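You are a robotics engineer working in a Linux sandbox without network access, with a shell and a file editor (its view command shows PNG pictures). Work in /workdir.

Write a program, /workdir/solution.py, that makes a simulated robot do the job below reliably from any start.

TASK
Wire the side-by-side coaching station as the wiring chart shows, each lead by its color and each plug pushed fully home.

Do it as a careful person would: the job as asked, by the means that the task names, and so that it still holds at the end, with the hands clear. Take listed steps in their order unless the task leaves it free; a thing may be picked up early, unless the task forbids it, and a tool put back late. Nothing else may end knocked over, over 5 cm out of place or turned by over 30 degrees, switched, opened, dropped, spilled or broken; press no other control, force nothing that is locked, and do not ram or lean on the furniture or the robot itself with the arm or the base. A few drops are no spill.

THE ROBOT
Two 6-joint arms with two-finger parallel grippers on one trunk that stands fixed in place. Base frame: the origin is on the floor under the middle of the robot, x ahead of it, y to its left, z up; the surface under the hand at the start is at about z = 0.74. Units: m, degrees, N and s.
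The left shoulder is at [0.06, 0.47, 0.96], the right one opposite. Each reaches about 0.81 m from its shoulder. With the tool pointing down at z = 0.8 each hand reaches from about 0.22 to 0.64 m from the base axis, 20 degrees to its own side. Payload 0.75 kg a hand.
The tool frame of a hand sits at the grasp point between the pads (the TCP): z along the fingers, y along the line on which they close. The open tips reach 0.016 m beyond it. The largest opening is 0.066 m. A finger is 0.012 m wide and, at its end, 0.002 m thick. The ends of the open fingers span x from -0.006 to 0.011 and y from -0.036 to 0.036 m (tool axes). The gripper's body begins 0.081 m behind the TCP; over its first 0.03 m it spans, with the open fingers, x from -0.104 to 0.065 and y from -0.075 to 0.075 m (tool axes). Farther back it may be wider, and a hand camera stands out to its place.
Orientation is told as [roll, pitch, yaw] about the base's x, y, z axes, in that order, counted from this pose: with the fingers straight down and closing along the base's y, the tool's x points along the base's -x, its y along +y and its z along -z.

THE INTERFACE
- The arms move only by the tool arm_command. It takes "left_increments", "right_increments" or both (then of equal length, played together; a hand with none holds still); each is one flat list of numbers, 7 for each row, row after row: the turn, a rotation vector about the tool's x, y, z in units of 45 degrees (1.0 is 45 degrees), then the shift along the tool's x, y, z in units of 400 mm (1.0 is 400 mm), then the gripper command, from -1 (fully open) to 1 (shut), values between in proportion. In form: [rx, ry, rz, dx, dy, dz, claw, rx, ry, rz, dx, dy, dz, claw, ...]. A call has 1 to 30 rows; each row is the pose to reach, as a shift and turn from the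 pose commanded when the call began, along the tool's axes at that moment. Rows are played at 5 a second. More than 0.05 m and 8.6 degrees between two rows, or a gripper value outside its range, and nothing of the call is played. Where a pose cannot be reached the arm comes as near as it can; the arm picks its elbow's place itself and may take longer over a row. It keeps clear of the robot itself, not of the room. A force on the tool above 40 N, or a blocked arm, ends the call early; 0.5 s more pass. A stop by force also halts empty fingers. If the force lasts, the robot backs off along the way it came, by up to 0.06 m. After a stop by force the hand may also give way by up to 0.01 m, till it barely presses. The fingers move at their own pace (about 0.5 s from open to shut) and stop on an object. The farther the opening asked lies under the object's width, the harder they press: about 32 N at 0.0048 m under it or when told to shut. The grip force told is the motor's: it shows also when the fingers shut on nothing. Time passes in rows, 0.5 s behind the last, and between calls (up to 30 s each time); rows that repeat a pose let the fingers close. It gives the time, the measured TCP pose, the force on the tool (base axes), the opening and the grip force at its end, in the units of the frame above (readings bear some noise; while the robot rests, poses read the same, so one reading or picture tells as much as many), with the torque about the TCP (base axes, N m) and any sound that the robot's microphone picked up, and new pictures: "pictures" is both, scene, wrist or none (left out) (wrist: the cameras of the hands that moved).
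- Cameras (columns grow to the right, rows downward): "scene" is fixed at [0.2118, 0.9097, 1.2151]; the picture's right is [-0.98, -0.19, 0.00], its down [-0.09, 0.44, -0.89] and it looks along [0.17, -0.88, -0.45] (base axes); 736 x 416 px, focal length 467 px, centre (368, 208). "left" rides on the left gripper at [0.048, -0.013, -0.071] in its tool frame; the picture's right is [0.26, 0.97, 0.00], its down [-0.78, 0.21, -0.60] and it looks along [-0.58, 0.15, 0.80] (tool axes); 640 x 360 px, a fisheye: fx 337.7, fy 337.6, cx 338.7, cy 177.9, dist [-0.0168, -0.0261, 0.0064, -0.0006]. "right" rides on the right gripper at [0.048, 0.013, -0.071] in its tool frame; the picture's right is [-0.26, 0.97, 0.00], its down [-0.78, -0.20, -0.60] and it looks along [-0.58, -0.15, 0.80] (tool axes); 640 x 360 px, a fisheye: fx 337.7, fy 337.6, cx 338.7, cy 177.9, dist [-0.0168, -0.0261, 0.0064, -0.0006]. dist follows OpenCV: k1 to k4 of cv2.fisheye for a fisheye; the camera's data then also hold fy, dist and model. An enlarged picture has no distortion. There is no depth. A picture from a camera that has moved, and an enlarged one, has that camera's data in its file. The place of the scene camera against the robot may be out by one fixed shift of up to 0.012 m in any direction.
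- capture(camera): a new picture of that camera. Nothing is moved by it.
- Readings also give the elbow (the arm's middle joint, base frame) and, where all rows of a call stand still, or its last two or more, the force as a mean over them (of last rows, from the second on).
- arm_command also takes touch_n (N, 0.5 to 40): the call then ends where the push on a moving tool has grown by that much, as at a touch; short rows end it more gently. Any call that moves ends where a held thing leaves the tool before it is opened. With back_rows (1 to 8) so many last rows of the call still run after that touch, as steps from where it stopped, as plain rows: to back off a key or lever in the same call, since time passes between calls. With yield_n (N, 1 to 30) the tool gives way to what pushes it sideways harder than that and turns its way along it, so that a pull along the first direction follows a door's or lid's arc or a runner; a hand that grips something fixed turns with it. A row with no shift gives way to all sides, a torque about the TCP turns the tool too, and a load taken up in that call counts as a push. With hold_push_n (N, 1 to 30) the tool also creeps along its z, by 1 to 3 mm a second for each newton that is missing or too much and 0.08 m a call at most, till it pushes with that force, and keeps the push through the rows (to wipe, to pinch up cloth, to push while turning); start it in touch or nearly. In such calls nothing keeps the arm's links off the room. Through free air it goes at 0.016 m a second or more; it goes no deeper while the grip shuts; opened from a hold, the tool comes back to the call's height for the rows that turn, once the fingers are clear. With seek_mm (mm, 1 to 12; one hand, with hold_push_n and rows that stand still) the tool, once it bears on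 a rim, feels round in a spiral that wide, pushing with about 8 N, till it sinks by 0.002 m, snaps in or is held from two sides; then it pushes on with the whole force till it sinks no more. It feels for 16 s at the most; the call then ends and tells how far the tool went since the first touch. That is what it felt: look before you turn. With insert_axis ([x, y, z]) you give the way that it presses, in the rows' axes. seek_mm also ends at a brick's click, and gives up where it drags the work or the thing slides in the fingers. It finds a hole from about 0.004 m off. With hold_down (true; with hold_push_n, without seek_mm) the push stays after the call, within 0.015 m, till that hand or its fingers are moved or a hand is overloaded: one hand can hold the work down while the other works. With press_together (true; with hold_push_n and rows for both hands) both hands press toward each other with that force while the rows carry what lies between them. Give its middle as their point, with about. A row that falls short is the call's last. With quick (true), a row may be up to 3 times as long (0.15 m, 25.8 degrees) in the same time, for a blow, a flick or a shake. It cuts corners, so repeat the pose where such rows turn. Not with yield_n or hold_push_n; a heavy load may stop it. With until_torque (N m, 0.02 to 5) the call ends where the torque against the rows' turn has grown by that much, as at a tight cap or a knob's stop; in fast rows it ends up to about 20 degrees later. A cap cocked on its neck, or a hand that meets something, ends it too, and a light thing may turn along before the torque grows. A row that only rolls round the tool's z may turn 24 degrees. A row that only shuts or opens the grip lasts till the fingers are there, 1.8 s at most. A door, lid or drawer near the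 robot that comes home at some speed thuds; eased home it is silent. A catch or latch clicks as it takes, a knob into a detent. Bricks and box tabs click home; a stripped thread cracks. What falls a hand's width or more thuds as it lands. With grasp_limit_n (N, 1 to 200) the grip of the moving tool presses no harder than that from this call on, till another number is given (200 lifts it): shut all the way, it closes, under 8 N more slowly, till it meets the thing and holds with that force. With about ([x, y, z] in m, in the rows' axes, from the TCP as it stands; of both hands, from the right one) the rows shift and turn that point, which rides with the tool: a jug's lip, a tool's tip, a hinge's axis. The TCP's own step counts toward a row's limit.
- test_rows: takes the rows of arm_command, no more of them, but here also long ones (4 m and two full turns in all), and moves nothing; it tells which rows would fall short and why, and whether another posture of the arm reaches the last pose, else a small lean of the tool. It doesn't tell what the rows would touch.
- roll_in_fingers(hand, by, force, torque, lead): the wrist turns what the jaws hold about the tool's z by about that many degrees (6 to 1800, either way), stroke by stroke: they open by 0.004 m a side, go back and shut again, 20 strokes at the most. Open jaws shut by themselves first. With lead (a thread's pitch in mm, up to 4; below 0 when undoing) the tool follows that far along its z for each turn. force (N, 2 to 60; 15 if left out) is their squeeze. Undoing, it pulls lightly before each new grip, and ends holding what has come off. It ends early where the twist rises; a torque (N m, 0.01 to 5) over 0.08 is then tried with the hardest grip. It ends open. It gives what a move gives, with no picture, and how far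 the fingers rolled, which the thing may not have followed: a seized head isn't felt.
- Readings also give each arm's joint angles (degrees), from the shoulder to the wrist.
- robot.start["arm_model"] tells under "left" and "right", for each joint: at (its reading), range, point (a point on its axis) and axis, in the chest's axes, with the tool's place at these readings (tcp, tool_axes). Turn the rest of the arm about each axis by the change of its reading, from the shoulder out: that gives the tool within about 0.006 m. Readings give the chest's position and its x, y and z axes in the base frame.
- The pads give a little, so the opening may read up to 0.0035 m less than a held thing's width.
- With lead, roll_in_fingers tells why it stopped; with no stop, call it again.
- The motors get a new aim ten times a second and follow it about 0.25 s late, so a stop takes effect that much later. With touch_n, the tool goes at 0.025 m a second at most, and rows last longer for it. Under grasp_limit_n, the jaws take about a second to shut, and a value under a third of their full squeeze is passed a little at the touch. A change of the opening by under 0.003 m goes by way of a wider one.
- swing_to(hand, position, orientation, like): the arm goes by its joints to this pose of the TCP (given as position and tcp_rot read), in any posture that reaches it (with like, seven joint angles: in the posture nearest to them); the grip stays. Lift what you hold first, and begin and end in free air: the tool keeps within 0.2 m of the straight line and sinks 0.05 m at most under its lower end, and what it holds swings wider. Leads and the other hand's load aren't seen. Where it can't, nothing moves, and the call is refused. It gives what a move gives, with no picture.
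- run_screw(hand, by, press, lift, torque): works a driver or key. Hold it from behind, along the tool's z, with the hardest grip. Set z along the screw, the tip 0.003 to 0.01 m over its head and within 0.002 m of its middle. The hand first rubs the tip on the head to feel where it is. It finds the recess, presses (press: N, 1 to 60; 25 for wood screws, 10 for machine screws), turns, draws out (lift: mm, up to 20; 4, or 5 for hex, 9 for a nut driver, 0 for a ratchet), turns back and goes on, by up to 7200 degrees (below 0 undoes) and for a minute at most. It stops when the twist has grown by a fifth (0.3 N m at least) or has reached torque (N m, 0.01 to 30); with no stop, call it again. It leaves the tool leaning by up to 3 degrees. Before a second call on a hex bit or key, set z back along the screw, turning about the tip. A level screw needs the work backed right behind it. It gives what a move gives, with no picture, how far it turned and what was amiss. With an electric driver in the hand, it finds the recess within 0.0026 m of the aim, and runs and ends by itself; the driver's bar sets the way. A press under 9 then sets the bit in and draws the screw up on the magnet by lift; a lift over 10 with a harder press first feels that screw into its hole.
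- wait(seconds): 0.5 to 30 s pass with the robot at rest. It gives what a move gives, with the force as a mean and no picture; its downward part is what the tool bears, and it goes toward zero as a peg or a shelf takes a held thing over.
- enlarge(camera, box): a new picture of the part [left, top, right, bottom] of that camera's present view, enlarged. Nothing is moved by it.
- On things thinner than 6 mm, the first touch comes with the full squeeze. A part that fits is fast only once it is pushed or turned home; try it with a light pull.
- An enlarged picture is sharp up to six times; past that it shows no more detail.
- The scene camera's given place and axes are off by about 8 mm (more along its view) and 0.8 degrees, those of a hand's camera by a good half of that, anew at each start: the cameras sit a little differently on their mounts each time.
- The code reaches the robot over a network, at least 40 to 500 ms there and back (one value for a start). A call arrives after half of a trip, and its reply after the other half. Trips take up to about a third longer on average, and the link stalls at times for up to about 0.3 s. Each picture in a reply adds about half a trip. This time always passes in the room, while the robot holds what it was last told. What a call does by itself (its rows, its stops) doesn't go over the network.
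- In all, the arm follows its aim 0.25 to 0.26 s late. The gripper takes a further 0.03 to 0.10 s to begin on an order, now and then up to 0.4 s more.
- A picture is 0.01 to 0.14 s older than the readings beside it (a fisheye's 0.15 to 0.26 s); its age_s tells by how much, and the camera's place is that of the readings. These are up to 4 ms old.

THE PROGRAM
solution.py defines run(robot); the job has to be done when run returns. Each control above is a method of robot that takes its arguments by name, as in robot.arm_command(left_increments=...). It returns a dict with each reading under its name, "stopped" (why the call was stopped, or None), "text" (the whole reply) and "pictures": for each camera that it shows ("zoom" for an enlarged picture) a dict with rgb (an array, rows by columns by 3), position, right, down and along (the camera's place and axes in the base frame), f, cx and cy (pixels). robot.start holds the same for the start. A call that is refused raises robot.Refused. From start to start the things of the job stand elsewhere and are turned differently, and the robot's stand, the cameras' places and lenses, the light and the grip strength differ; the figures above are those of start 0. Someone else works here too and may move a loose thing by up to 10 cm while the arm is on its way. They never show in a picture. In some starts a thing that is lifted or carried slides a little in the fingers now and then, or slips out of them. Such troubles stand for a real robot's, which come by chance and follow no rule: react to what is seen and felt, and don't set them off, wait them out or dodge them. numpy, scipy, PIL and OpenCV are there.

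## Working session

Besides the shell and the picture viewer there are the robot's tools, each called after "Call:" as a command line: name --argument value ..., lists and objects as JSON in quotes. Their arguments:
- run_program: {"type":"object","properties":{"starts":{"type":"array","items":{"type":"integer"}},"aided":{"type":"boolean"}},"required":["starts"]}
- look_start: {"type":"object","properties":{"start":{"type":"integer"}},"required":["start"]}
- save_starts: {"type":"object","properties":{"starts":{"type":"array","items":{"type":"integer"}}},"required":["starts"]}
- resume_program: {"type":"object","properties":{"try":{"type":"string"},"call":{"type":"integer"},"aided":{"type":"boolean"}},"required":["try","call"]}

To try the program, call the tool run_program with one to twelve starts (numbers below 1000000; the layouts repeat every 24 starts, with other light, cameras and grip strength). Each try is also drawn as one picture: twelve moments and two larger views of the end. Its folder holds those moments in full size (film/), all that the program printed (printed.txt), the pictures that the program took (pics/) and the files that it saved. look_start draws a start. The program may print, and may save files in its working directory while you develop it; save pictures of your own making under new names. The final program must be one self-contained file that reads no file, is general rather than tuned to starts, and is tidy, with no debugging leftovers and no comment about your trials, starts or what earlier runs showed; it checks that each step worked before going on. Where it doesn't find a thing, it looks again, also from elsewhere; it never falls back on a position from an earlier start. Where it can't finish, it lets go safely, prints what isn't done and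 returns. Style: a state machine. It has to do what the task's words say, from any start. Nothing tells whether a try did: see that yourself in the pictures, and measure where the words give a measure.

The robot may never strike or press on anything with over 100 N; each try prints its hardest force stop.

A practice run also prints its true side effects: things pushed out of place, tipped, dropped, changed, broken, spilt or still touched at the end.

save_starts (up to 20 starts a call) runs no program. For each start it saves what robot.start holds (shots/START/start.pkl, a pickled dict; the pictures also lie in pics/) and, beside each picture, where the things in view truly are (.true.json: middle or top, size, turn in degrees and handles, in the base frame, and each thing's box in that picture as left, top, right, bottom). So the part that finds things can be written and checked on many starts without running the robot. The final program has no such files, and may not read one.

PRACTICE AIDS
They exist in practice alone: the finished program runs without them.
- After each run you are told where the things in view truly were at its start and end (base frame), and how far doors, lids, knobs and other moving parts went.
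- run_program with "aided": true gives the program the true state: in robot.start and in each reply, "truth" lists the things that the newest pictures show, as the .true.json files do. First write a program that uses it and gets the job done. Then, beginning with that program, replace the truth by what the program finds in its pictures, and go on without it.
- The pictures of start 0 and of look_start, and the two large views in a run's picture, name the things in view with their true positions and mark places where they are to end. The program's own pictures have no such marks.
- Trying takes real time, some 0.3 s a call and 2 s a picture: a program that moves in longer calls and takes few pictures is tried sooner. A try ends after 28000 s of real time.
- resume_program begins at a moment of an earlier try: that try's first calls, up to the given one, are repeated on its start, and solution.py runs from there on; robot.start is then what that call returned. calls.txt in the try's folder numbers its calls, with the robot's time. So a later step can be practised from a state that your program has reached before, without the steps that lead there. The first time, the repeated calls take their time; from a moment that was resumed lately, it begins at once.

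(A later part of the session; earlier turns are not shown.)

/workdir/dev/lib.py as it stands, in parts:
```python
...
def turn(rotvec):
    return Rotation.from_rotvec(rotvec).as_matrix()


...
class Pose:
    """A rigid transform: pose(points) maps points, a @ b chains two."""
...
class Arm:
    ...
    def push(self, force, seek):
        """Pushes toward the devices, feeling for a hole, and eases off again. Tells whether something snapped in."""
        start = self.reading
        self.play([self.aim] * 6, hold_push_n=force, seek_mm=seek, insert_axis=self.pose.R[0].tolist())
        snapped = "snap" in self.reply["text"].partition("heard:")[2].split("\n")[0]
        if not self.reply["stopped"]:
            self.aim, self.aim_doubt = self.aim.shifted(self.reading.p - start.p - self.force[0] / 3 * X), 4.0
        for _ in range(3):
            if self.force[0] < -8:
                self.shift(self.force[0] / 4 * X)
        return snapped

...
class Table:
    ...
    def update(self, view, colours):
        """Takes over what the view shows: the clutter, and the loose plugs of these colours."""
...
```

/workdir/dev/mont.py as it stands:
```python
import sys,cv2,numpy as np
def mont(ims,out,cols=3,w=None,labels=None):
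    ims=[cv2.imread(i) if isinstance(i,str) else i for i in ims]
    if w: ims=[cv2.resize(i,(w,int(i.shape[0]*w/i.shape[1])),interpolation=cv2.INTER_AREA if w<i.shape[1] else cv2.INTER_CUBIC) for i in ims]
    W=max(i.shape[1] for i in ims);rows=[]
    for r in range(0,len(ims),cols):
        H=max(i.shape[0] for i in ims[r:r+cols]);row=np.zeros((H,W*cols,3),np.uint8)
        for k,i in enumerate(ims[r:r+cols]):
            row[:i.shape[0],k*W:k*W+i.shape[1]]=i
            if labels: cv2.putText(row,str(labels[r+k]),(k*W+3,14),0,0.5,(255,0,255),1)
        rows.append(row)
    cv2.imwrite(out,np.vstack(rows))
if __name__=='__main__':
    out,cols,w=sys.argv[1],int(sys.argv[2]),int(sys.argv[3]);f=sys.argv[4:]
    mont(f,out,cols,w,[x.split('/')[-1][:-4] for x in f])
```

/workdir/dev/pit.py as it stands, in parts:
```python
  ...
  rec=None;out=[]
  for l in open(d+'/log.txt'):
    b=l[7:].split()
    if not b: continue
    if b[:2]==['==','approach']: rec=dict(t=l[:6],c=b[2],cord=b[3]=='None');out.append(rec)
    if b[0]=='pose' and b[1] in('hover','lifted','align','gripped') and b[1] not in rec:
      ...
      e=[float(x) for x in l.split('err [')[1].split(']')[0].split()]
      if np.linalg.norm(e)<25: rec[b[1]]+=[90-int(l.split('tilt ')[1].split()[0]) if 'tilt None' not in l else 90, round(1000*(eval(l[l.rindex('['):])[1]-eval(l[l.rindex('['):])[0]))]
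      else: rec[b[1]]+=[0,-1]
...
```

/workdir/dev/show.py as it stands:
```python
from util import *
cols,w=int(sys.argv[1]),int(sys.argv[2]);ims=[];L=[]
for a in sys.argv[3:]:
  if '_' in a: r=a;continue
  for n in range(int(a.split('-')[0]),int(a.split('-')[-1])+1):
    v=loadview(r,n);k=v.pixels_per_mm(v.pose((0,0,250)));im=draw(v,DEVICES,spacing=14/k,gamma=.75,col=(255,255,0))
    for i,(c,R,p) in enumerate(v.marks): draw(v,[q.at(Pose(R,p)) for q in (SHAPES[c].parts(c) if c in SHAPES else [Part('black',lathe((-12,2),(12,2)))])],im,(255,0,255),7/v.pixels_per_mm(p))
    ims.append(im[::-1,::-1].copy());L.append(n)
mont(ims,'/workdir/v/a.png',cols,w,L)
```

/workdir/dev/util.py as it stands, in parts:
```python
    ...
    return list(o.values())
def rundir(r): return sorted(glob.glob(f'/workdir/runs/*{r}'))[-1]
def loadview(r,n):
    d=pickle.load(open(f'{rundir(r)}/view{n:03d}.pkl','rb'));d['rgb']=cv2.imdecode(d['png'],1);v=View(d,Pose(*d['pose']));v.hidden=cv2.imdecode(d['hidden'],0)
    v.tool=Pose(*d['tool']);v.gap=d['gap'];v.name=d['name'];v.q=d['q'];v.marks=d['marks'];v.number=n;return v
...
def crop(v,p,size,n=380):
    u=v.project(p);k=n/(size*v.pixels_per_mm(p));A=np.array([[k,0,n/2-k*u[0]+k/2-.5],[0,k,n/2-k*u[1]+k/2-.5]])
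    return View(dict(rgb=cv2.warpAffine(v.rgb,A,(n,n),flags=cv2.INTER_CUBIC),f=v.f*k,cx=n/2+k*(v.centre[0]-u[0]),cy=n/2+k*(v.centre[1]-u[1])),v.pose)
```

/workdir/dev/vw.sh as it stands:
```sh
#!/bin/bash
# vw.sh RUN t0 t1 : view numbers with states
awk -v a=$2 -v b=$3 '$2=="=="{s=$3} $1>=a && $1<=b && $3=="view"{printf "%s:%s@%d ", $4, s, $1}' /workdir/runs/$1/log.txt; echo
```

View /workdir/v/a.png

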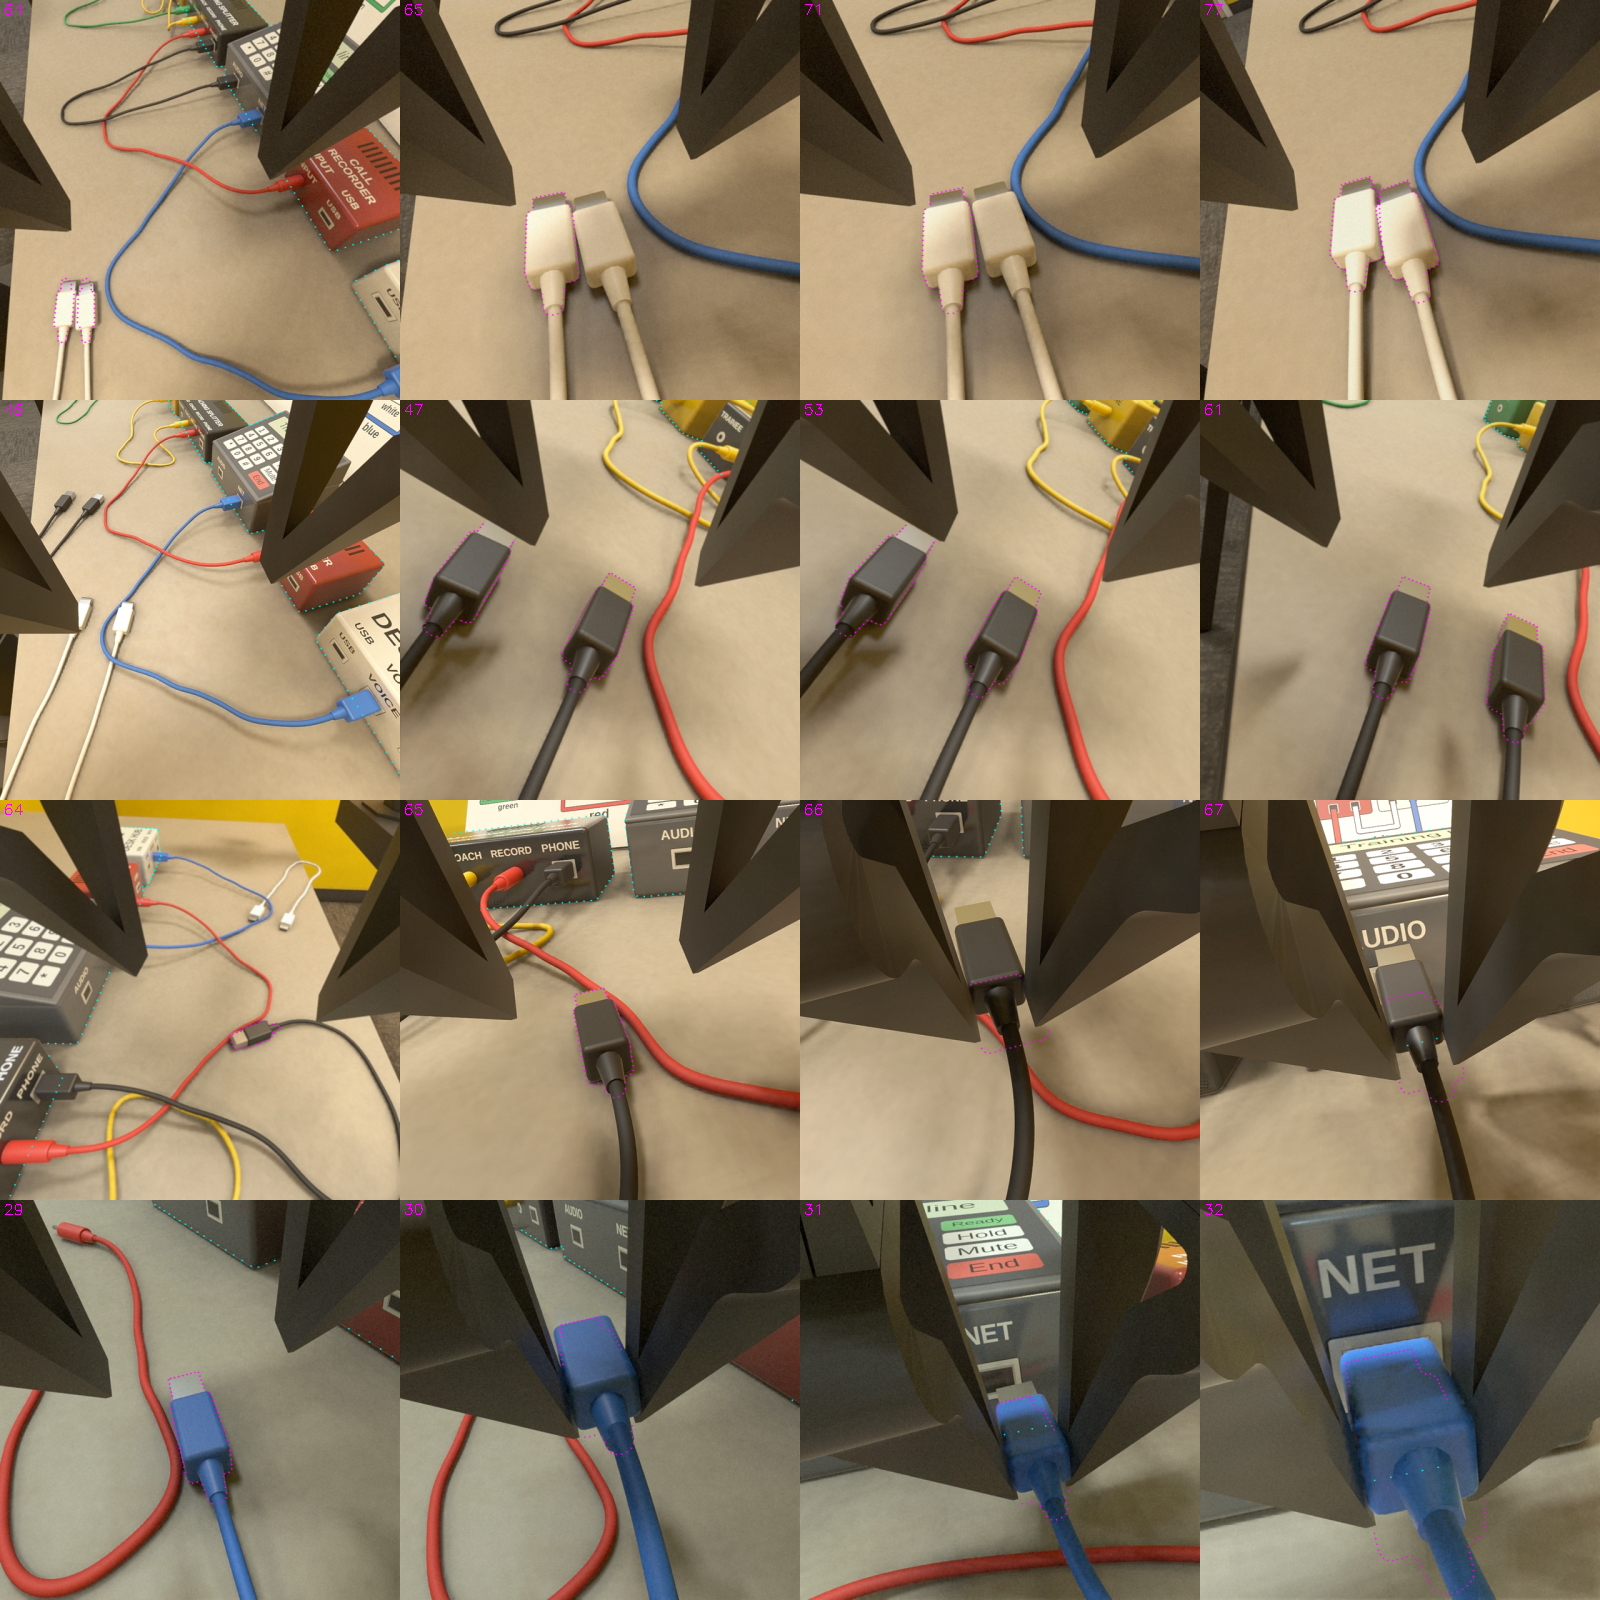

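```bash
cd /workdir/dev; python ins.py 014_start3[013578] 014_start41 | grep -E '####|!!|put_down|\|.*\|' | sed 's/ it sank and be//g' | cut -c1-200; python show.py 4 400 014_start29 53 58-61 66 67 014_start44 $(./vw.sh 014_start44 503 512 | sed -E 's/:[a-z_]+@[0-9]+//g') $(./vw.sh 014_start44 304 348 | sed -E 's/:[a-z_]+@[0-9]+//g')
```

```text
##### 014_start30
 142 blue VOIC R [-93 -183 6] 110 l22 r0 |h0.62 p-3 x-0.1 18s/0.8|h0.60 p0 x-0.6 5s/6.5 SNAP <search>
 238 red INPU L [-30 40 6] 89 l0 r-22  <put_down> <search>
 274 red INPU R [-78 31 6] 89 l38 r-12 |h0.75 p-0 x0.1 3s/7.9|h0.67 p-8 x-0.5 4s/6.4 SNAP <search>
 330 red RECO L [-141 -49 6] 78 l16 r-30  !!(347.0) the fingers shut on nothing <search>
 355 red RECO R [-118 -50 6] 76 l22 r0  <put_down> <search>
 491 blac AUDI R [-186 -21 6] 121 l22 r0  <put_down> <search>
 559 blac PHON L [-148 -3 6] 21 l22 r0  !!(567.8) it does not lie as it was seen <search>
 605 blac AUDI L [-146 -4 6] 36 l46 r-12 |h0.52 p-0 x0.0 3s/5.4|h0.51 p-2 x0.8 7s/11.3 SNAP <search>
 695 whit USB R [-190 -249 5] 83 l22 r0 |h0.44 p-5 x-2.8 18s/7.5|h0.53 p-3 x-1.6 18s/0.4|h0.60 p-13 x-0.4 !!(769.0) the plug does not go in as it is held <put_down> <search>
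 813 whit USB R [-238 -242 5] 90 l22 r0 |h0.62 p-1 x-0.6 18s/3.0|h0.56 p-5 x-1.1 18s/3.2|h0.57 p-0 x-0.2 18s/3.4|h0.57 p-6 x-5.1 !!(905.7) the plug does not go in as it is held <put_down> <search>
##### 014_start31
 129 red INPU L [-34 107 6] 109 l22 r-12  B <put_down> <search>
 160 red INPU L [-77 71 6] 105 l22 r0  <put_down> <search>
 225 red RECO L [-148 -51 6] 104 l16 r-12 |h0.55 p-1 x-0.3 8s/20.3 !!(272.2) the plug is not in its socket <search>
 304 blac AUDI L [-81 148 6] 145 l16 r-22  !!(313.6) it does not lie as it was seen <search>
 542 whit USB R [-179 -248 5] 59 l22 r12 |h0.26 p-1 x-1.1 12s/5.2 SNAP <search> !!(609.8) no loose plug is in sight
 615 whit None cord R [-154 -413 2] -114 l22 r0  <put_down> <search>
 667 whit USB R [-27 -291 5] -46 l30 r12 |h0.31 p-1 x-0.2 5s/9.6 SNAP !!(705.3) the plug is not in its socket <search> !!(728.6) no loose plug is in sight
 734 whit None cord R [-257 -18 2] 109 l22 r0  <put_down> <search>
 755 whit USB R [-162 -45 5] 103 l30 r0  <put_down> <search>
 786 whit USB R [-138 -206 8] -5 l22 r-12  <put_down> <search>
 813 whit USB R [-115 -237 8] -32 l16 r0  !!(819.0) it does not lie as it was seen <search>
 825 whit USB R [-115 -236 8] -31 l30 r0  !!(831.7) it does not lie as it was seen <search> !!(836.1) a plug cannot be gripped where it lies
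 839 whit None cord R [-145 -215 2] -32 l22 r12  <put_down> <search>
##### 014_start33
 151 blue VOIC R [-30 -166 6] 93 l16 r-22  !!(166.7) something else is between the fingers <search> !!(173.2) a plug cannot be gripped where it lies
 182 blue None cord R [-26 -199 2] 91 l0 r-22  <put_down> <search>
 207 blue VOIC R [-79 -171 6] 79 l16 r0 |h0.50 p-0 x-0.5 18s/0.8|h0.59 p-2 x-0.6 4s/7.2 SNAP <search>
 446 blac PHON L [-219 -38 6] 92 l16 r0  !!(454.9) it does not lie as it was seen
##### 014_start35
 270 gree TRAI L [-114 276 6] 93 l22 r0  !!(275.4) it does not lie as it was seen <search>
 376 whit USB R [-209 -178 5] 89 l22 r12  <put_down> <search>
 516 blac PHON R [-201 110 6] 102 l30 r0 |h0.59 p-0 x0.1 18s/0.9|h0.42 p-4 x0.5 4s/9.5 SNAP
##### 014_start37
 340 yell COAC L [-152 277 6] 84 l22 r0  !!(348.7) it does not lie as it was seen <search>
 374 yell COAC L [-234 286 6] 102 l22 r12 |h0.84 p-2 x0.2 5s/17.0 the held thing !!(418.1) the plug is not in its socket <search>
 425 yell COAC R [-30 162 6] 24 l46 r0 |h0.51 p-1 x0.2 3s/0.3|h0.46 p-10 x-0.6 3s/4.3|h0.76 p-9 x-0.3 4s/6.8|h0.80 p-12 x-0.6 !!(472.1) the plug does not go in as it is held <put_down> <search>
 483 yell COAC L [-70 114 6] 22 l22 r-12 |h0.82 p-1 x0.0 11s/21.8|h0.24 p0 x0.6 !!(519.5) the plug does not go in as it is held <put_down>
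 526 whit USB R [-168 -202 5] 96 l16 r0  <put_down> <search>
##### 014_start38
 209 red INPU R [-89 76 6] 118 l22 r-22  !!(216.8) it does not lie as it was seen <search>
 262 red RECO R [-162 -5 6] 114 l22 r0  <put_down> <search>
 420 blac PHON L [-295 -106 6] 92 l22 r12  B !!(430.1) it does not lie as it was seen <search>
 503 gree TRAI L [-189 440 6] 87 l22 r0 |h0.71 p-0 x-0.5 8s/6.9 SNAP <search> !!(554.7) no loose plug is in sight
 557 gree None cord L [-242 282 2] 78 l22 r0  <put_down> <search>
 590 gree LINE L [-135 498 6] 76 l22 r0  !!(602.4) something else is between the fingers <search>
 643 whit USB R [-198 -238 5] 59 l16 r12  !!(650.1) it does not lie as it was seen <search>
##### 014_start41
  66 yell COAC L [21 443 6] 65 l22 r-12  B <put_down> <search>
 192 blue NET R [-97 -255 6] 47 l30 r12 |h0.30 p-0 x-0.2 5s/0.2|h0.42 p-2 x-0.1 10s/0.3|h0.36 p1 x0.2 18s/1.0|h0.34 p-1 x-0.6 !!(265.4) the plug does not go in as it is held <put_down> <search>
 424 blac PHON R [-199 -5 6] 149 l22 r-12  <put_down> <search>
 605 gree TRAI L [-224 265 6] 121 l22 r0  !!(620.6) the fingers shut on nothing <search> !!(645.3) no loose plug is in sight <search> !!(664.0) no loose plug is in sight <search>
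 728 gree TRAI L [-253 349 6] 167 l22 r-12 |h0.70 p-0 x-0.4 4s/13.1 SNAP !!(779.9) the plug is not fully home <press> 30s/0.5
```

View /workdir/v/a.png

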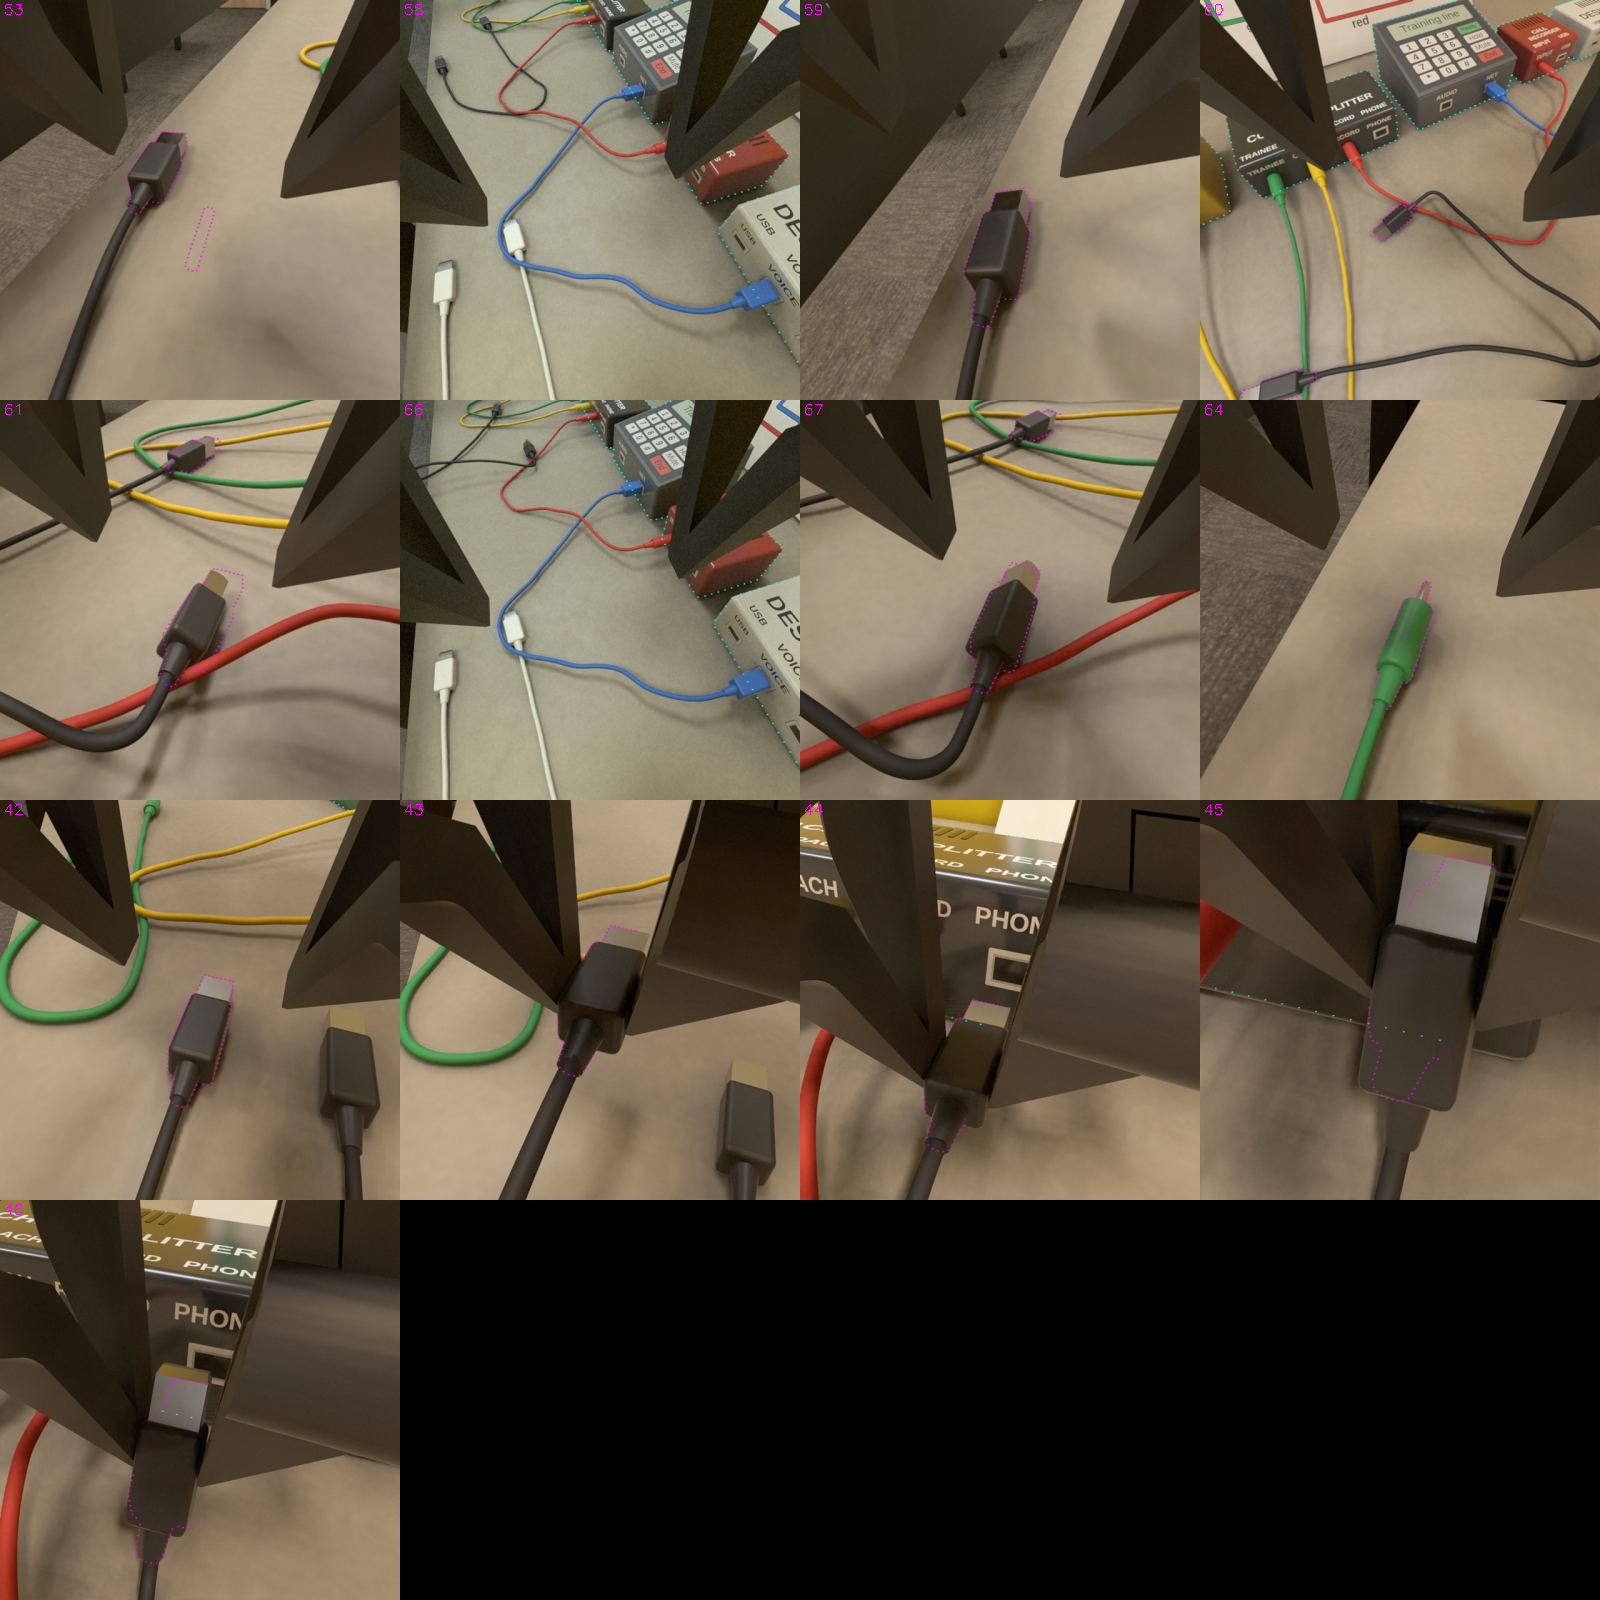

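```bash
cd /workdir/dev; nproc; cp -r ../src src_v3; cat > ds.py <<'E'
from util import *
import re
def dataset(pat):
  out=[]
  for d in sorted(glob.glob('/workdir/runs/'+pat)):
    rec=None;views=[]
    for l in open(d+'/log.txt'):
      b=l[7:].split()
      if not b: continue
      if b[0]=='==': views=[]
      if len(b)>2 and b[1]=='view': views.append(int(b[2]))
      if b[:2]==['==','approach']:
        rec=dict(run=d.split('/')[-1],t=float(l[:6]),c=b[2],cord=b[3]=='None',ev=[]);out.append(rec)
      if b[0]=='pose' and rec:
        v=[float(x) for x in re.findall(r'-?\d+\.\d*(?:e[-+]?\d+)?',l[7:])];e=dict(tag=b[1],pose=Pose(turn(np.radians(v[3:6])),v[:3]),views=list(views),t=float(l[:6]));rec['ev'].append(e);rec.setdefault(b[1],e)
      if b[0]=='TRUTH' and rec:
        err=np.array([float(x) for x in l.split('err [')[1].split(']')[0].split()]);z=eval(l[l.rindex('['):])
        if np.linalg.norm(err)<30: e.update(err=err,pitch=90-int(l.split('tilt ')[1].split()[0]) if 'tilt None' not in l else 90,z=(1000*z[0]-740,1000*z[1]-740),yaw=l.split('yaw ')[1].split()[0])
      if 'hold_push_n' in l and rec: rec.setdefault('snap','snap' in l.partition('heard')[2])
  return [r for r in out if not r['cord']]
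E
cat > h1.py <<'E'
from ds import *
D=[r for r in dataset('014*') if 'hover' in r and r['c'] in ('white','black')]
ims=[];L=[]
for r in D:
  e=r['hover'];v=loadview(r['run'],e['views'][-1]);c=crop(v,e['pose']((-13,0,0)),62,160)
  ims.append((255*(c.rgb[::-1,::-1,::-1]/255)**.8).astype('u1').copy());L.append(f"{r['run'][-2:]},{v.number} p{e.get('pitch')}")
o=np.argsort([r['c'] for r in D],kind='stable')
print(len(ims));mont([ims[i] for i in o],'/workdir/v/a.png',10,160,[L[i] for i in o])
E
python h1.py
```

```text
2
82
```

View /workdir/v/a.png

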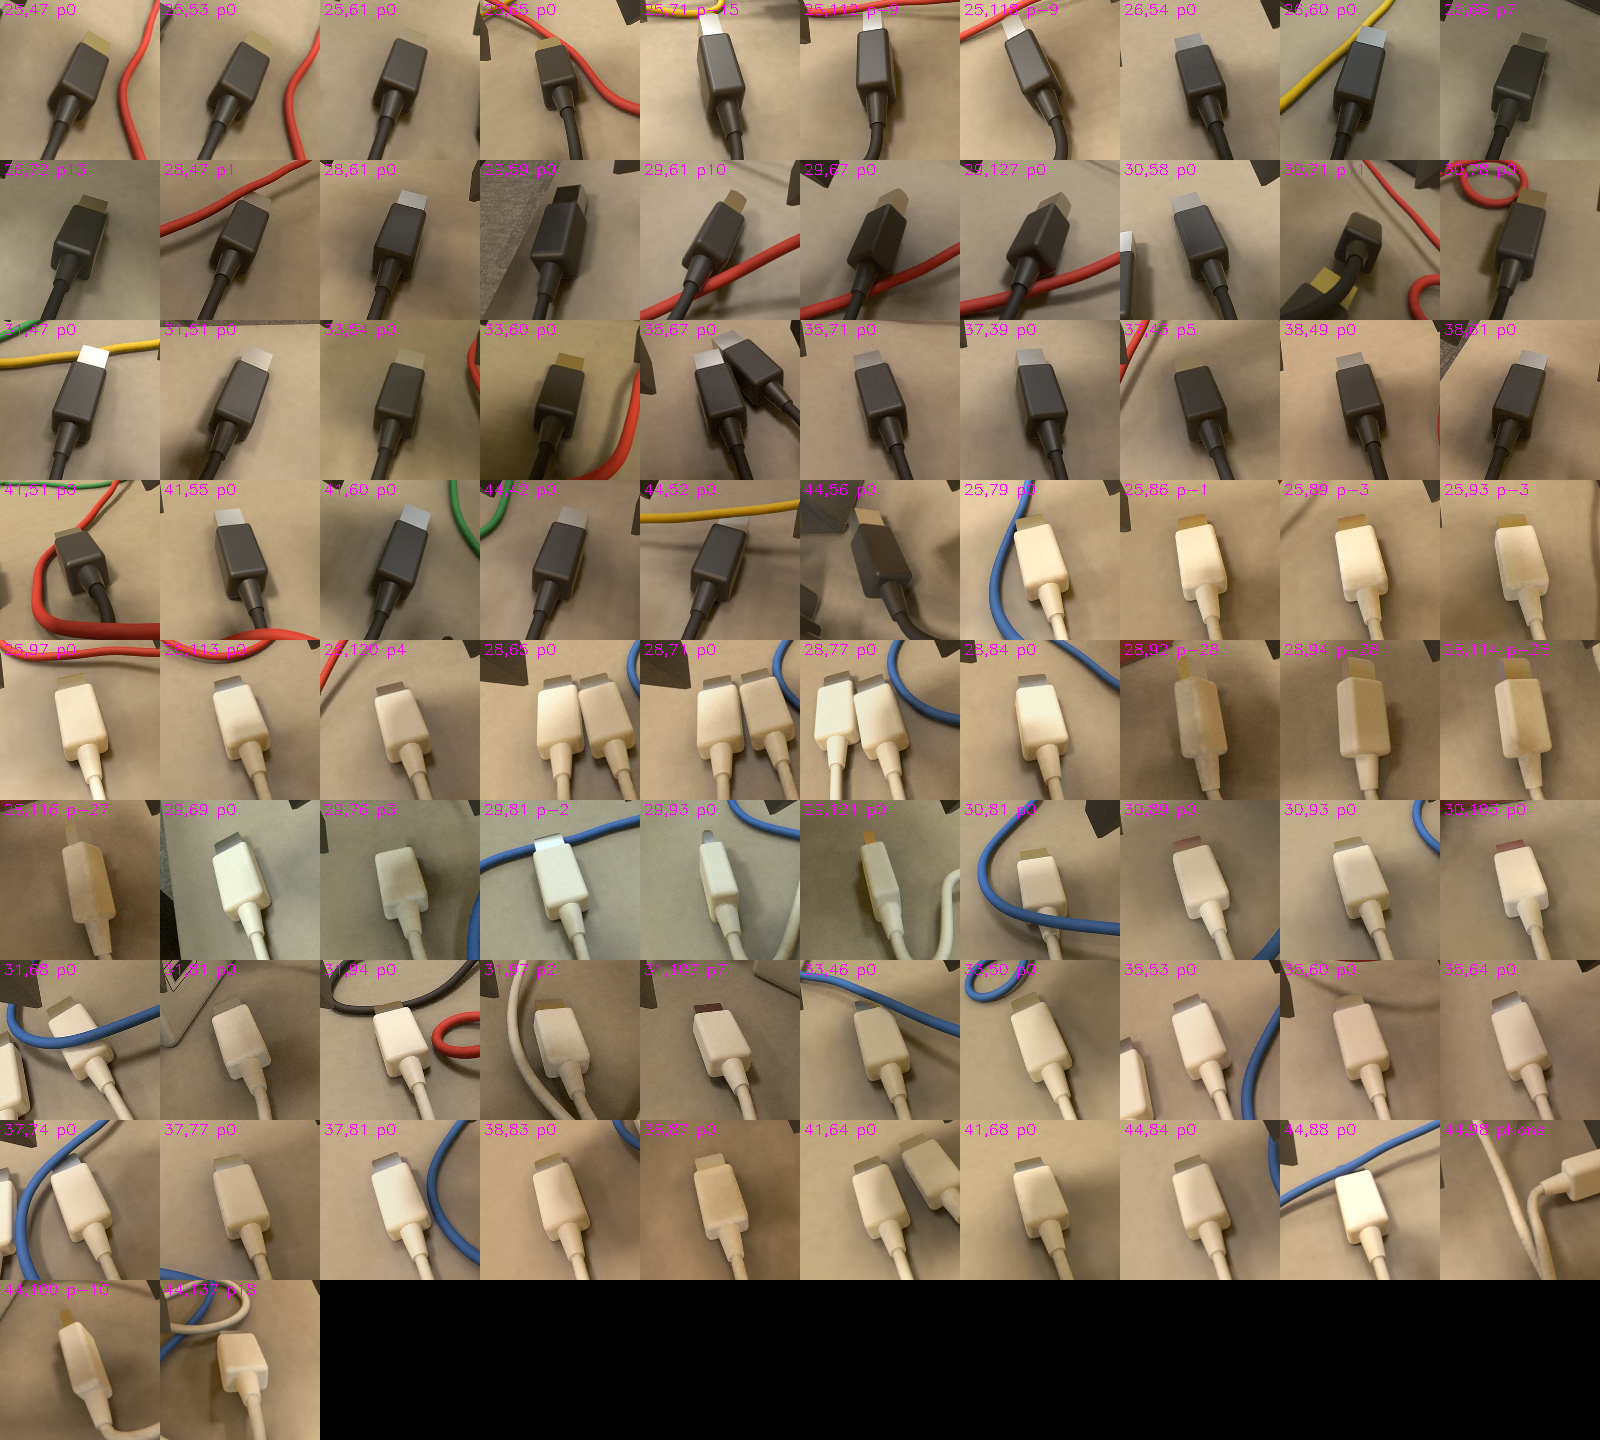

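```bash
cd /workdir/dev; cat ed.py; cat build.sh; cat ../src/30_station.py; grep -n "Match(\|outline(\|fit_pose(" ../src/*.py | cut -c1-150
```

```text
import re
def sub(f,a,b,n=1):
    f='/workdir/src/'+f;s=open(f).read(); assert a in s,(f,a); open(f,'w').write(s.replace(a,b,n))
def func(f,name,new):
    """replace a whole def (top level or method) by new text"""
    f='/workdir/src/'+f;L=open(f).read().split('\n')
    i=[k for k,l in enumerate(L) if re.match(r' *def %s\('%name,l)];assert len(i)==1,(name,i);i=i[0];ind=len(L[i])-len(L[i].lstrip());j=i+1
    while j<len(L) and (not L[j].strip() or len(L[j])-len(L[j].lstrip())>ind): j+=1
    while not L[j-1].strip(): j-=1
    open(f,'w').write('\n'.join(L[:i]+(new.strip('\n').split('\n') if new else [])+L[j+(not new):]))
#!/bin/bash
# usage: build.sh [extra files]   -> solution.py ; lib.py for offline use
cd /workdir; cat src/[0-9]*.py > dev/lib.py; cat dev/lib.py "$@" > solution.py
# ---------------------------------------------------------------- finding the station

def socket_pattern(socket, step):
    """A socket seen from the front: dark hole, grey bevel, pale rim, thin dark line, face."""
    half = np.array([socket.width, socket.height]) / 2
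    y, z = np.meshgrid(*(np.arange(-n, n + 1) * step for n in np.ceil((half + 4.5) / step)))
    if socket.width == socket.height:
        out = np.hypot(y, z) - half[0]
    else:
        out = np.maximum(abs(y) - half[0], abs(z) - half[1])
    shades = np.interp(out, (-0.2, 0.2, 0.6, 1.0, 2.7, 3.05, 3.4), (0.1, 0.65, 0.65, 1, 1, socket.face / 2, socket.face))
    return cv2.GaussianBlur(shades.astype(np.float32), (0, 0), 1.0)


def peak_of(scores):
    """The highest score and its place, in cells (column, row) from the middle."""
    inner = scores[1:-1, 1:-1]
    row, column = np.add(np.unravel_index(inner.argmax(), inner.shape), 1)
    trios = np.array([scores[row, column - 1:column + 2], scores[row - 1:row + 2, column]])
    fine = 0.5 * (trios[:, 2] - trios[:, 0]) / np.maximum(2 * trios[:, 1] - trios[:, 0] - trios[:, 2], 1e-6)
    return scores[row, column], (column, row) + np.clip(fine, -1, 1) - (np.array(scores.shape[::-1]) - 1) / 2


def correlation(patch, seen, pattern):
    """The normalised correlation of the pattern with the seen part of the patch, at each shift."""
    def total(image, weights):
        return cv2.matchTemplate(image * seen, weights, cv2.TM_CCORR)

    count = total(1, pattern ** 0) + 1e-3
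    patch_mean, pattern_mean = total(patch, pattern ** 0) / count, total(1, pattern) / count
    patch_spread = total(patch ** 2, pattern ** 0) / count - patch_mean ** 2
    pattern_spread = total(1, pattern ** 2) / count - pattern_mean ** 2
    shared = total(patch, pattern) / count - patch_mean * pattern_mean
    return shared / np.sqrt(abs(patch_spread * pattern_spread) + 1e-7) * ramp(count / pattern.size, 0.3, 0.5)


def find_socket(view, socket, reach):
    """Where on the front face the view shows this socket, or None if it is not seen empty."""
    step = 0.2
    pattern = socket_pattern(socket, step)
    cells = np.array(pattern.shape[::-1]) // 2 + int(reach / step) + 2
    y, z = np.meshgrid(*(np.arange(-n, n + 1) * step for n in cells))
    uv = view.project(socket.centre + y[..., None] * Y + z[..., None] * Z)
    seen = np.float32(sample(view.hidden, uv, 255) == 0)
    score, (dy, dz) = peak_of(correlation(sample(view.image, uv).min(axis=2), seen, pattern))
    return socket.centre + step * (dy * Y + dz * Z) if score > 0.8 else None


def socket_clues(view, reach):
    clues = [np.zeros((0, 8))]
    for socket in SOCKETS:
        place = find_socket(view, socket, reach) if view.shows(socket.centre + grid((0,), (-3, 3), (-3, 3))).any() else None
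        if place is not None:
            planes = view.planes(view.project([place, place]), np.eye(2))
            clues.append(np.c_[[socket.centre] * 2, planes, (40, 40)])
    return np.vstack(clues)


def locate_view(view, focus, sigma):
    """Corrects the view's pose, which is off by a step of about `sigma` at `focus`, against the devices.

    Returns the covariance of that step, or None if the devices were not found.
    """
    guess, frame, doubt = view.pose, Pose(p=focus), sigma[3:].max() + 150 * sigma[:3].max()
    if doubt > 3:
        found = Match(view, [part.at(frame.inv) for part in DEVICES], frame, (3, 9), 12).search(sigma, 3000)[0]
        view.pose = frame @ found.inv @ guess
    for reach in (5, 3.5, 2, 1.2, 0.8) if doubt > 1.5 else (2, 1.2, 0.8):
        edges, sockets = view.edge_clues(DEVICES, 3, reach), socket_clues(view, 1.5 * reach)
        prior = view.pose @ guess.inv @ frame
        found, covariance = solve_pose(np.vstack([edges, sockets]), frame, prior, 2 * sigma, reach / 5)
        view.pose = frame @ found.inv @ view.pose
    matched = np.sum((edges[:, 7] > 0.3) & (abs(misfit(edges)) < 0.5))
    note("      located", matched, len(edges), np.sum(abs(misfit(sockets)) < 0.5), len(sockets))  #DEV
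    if matched + 3 * np.sum(abs(misfit(sockets)) < 0.5) > max(0.35 * len(edges), 14):
        return covariance
    view.pose = guess
    return None


def find_station(picture):
    """The station's rough pose in the base frame, from a picture of the scene camera."""
    view = View(picture, camera_pose(picture))
    pose = Match(view, DEVICES, Pose(p=(520, 0, TABLE_HEIGHT)), (6, 20), 20).search(spread((0.3, 0.3, 7), (60, 60, 3)), 6000)[0]
    pose = Match(view, DEVICES, pose, (4, 10), 12).search(spread((0.5, 0.5, 2), (12, 20, 5)), 2000)[0]
    return Pose(turn(pose.heading * Z), np.r_[pose.p[:2], TABLE_HEIGHT])


../src/20_view.py:118:    def outline(self, parts, spacing):
../src/20_view.py:148:        for colour, points, normals in self.outline(parts, spacing):
../src/20_view.py:194:        for colour, rim, across in view.outline([part.at(pose) for part in parts], spacing):
../src/20_view.py:236:def fit_pose(views, parts, pose, prior, sigma, reaches, spacing):
../src/30_station.py:66:        found = Match(view, [part.at(frame.inv) for part in DEVICES], frame, (3, 9), 12).search(sigma, 3000)[0]
../src/30_station.py:84:    pose = Match(view, DEVICES, Pose(p=(520, 0, TABLE_HEIGHT)), (6, 20), 20).search(spread((0.3, 0.3, 7), (60, 60, 3)), 6000)[
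../src/30_station.py:85:    pose = Match(view, DEVICES, pose, (4, 10), 12).search(spread((0.5, 0.5, 2), (12, 20, 5)), 2000)[0]
../src/35_chart.py:14:    pose = Match(view, CHART_BLOCKS, guess, (4, 9), 14).search(sigma, 6000)[0]
../src/35_chart.py:15:    pose, score = Match(view, CHART_BLOCKS, pose, (2, 4), 7).search(spread(3, (15, 5, 6)), 2000)
../src/35_chart.py:16:    pose, _, found = fit_pose([view], CHART_BLOCKS, pose, pose, spread(4, 20), (4, 3, 2, 1.5), 4)
../src/40_plugs.py:92:        pose, score = Match(view, parts, frame, (2.0,), 4).search(spread((0, 0, 6), (5, 2, 0)), 100, (0.4,))
../src/40_plugs.py:94:        pose, score = Match(view, parts, frame, (0.8, 2), 2).search(spread((0, 0, 4), (2.5, 1.2, 0)), 240, (0.5, 0.3, 0.15))
../src/40_plugs.py:145:    pose, score = Match(view, parts, prior, (0.8, 2), 2).search(sigma, 1200, leash=0.03)
../src/40_plugs.py:146:    pose = fit_pose([view], parts, pose, prior, sigma, (1.5, 1.0, 0.6), 1)[0]
../src/60_arm.py:201:        pose = Match(view, parts, Pose(), (0.7, 2), 3).search(sigma, 2500)[0]
../src/60_arm.py:202:        pose, _, found = fit_pose([view], parts, pose, Pose(), sigma, (2, 1, 0.5, 0.4), 1)
```

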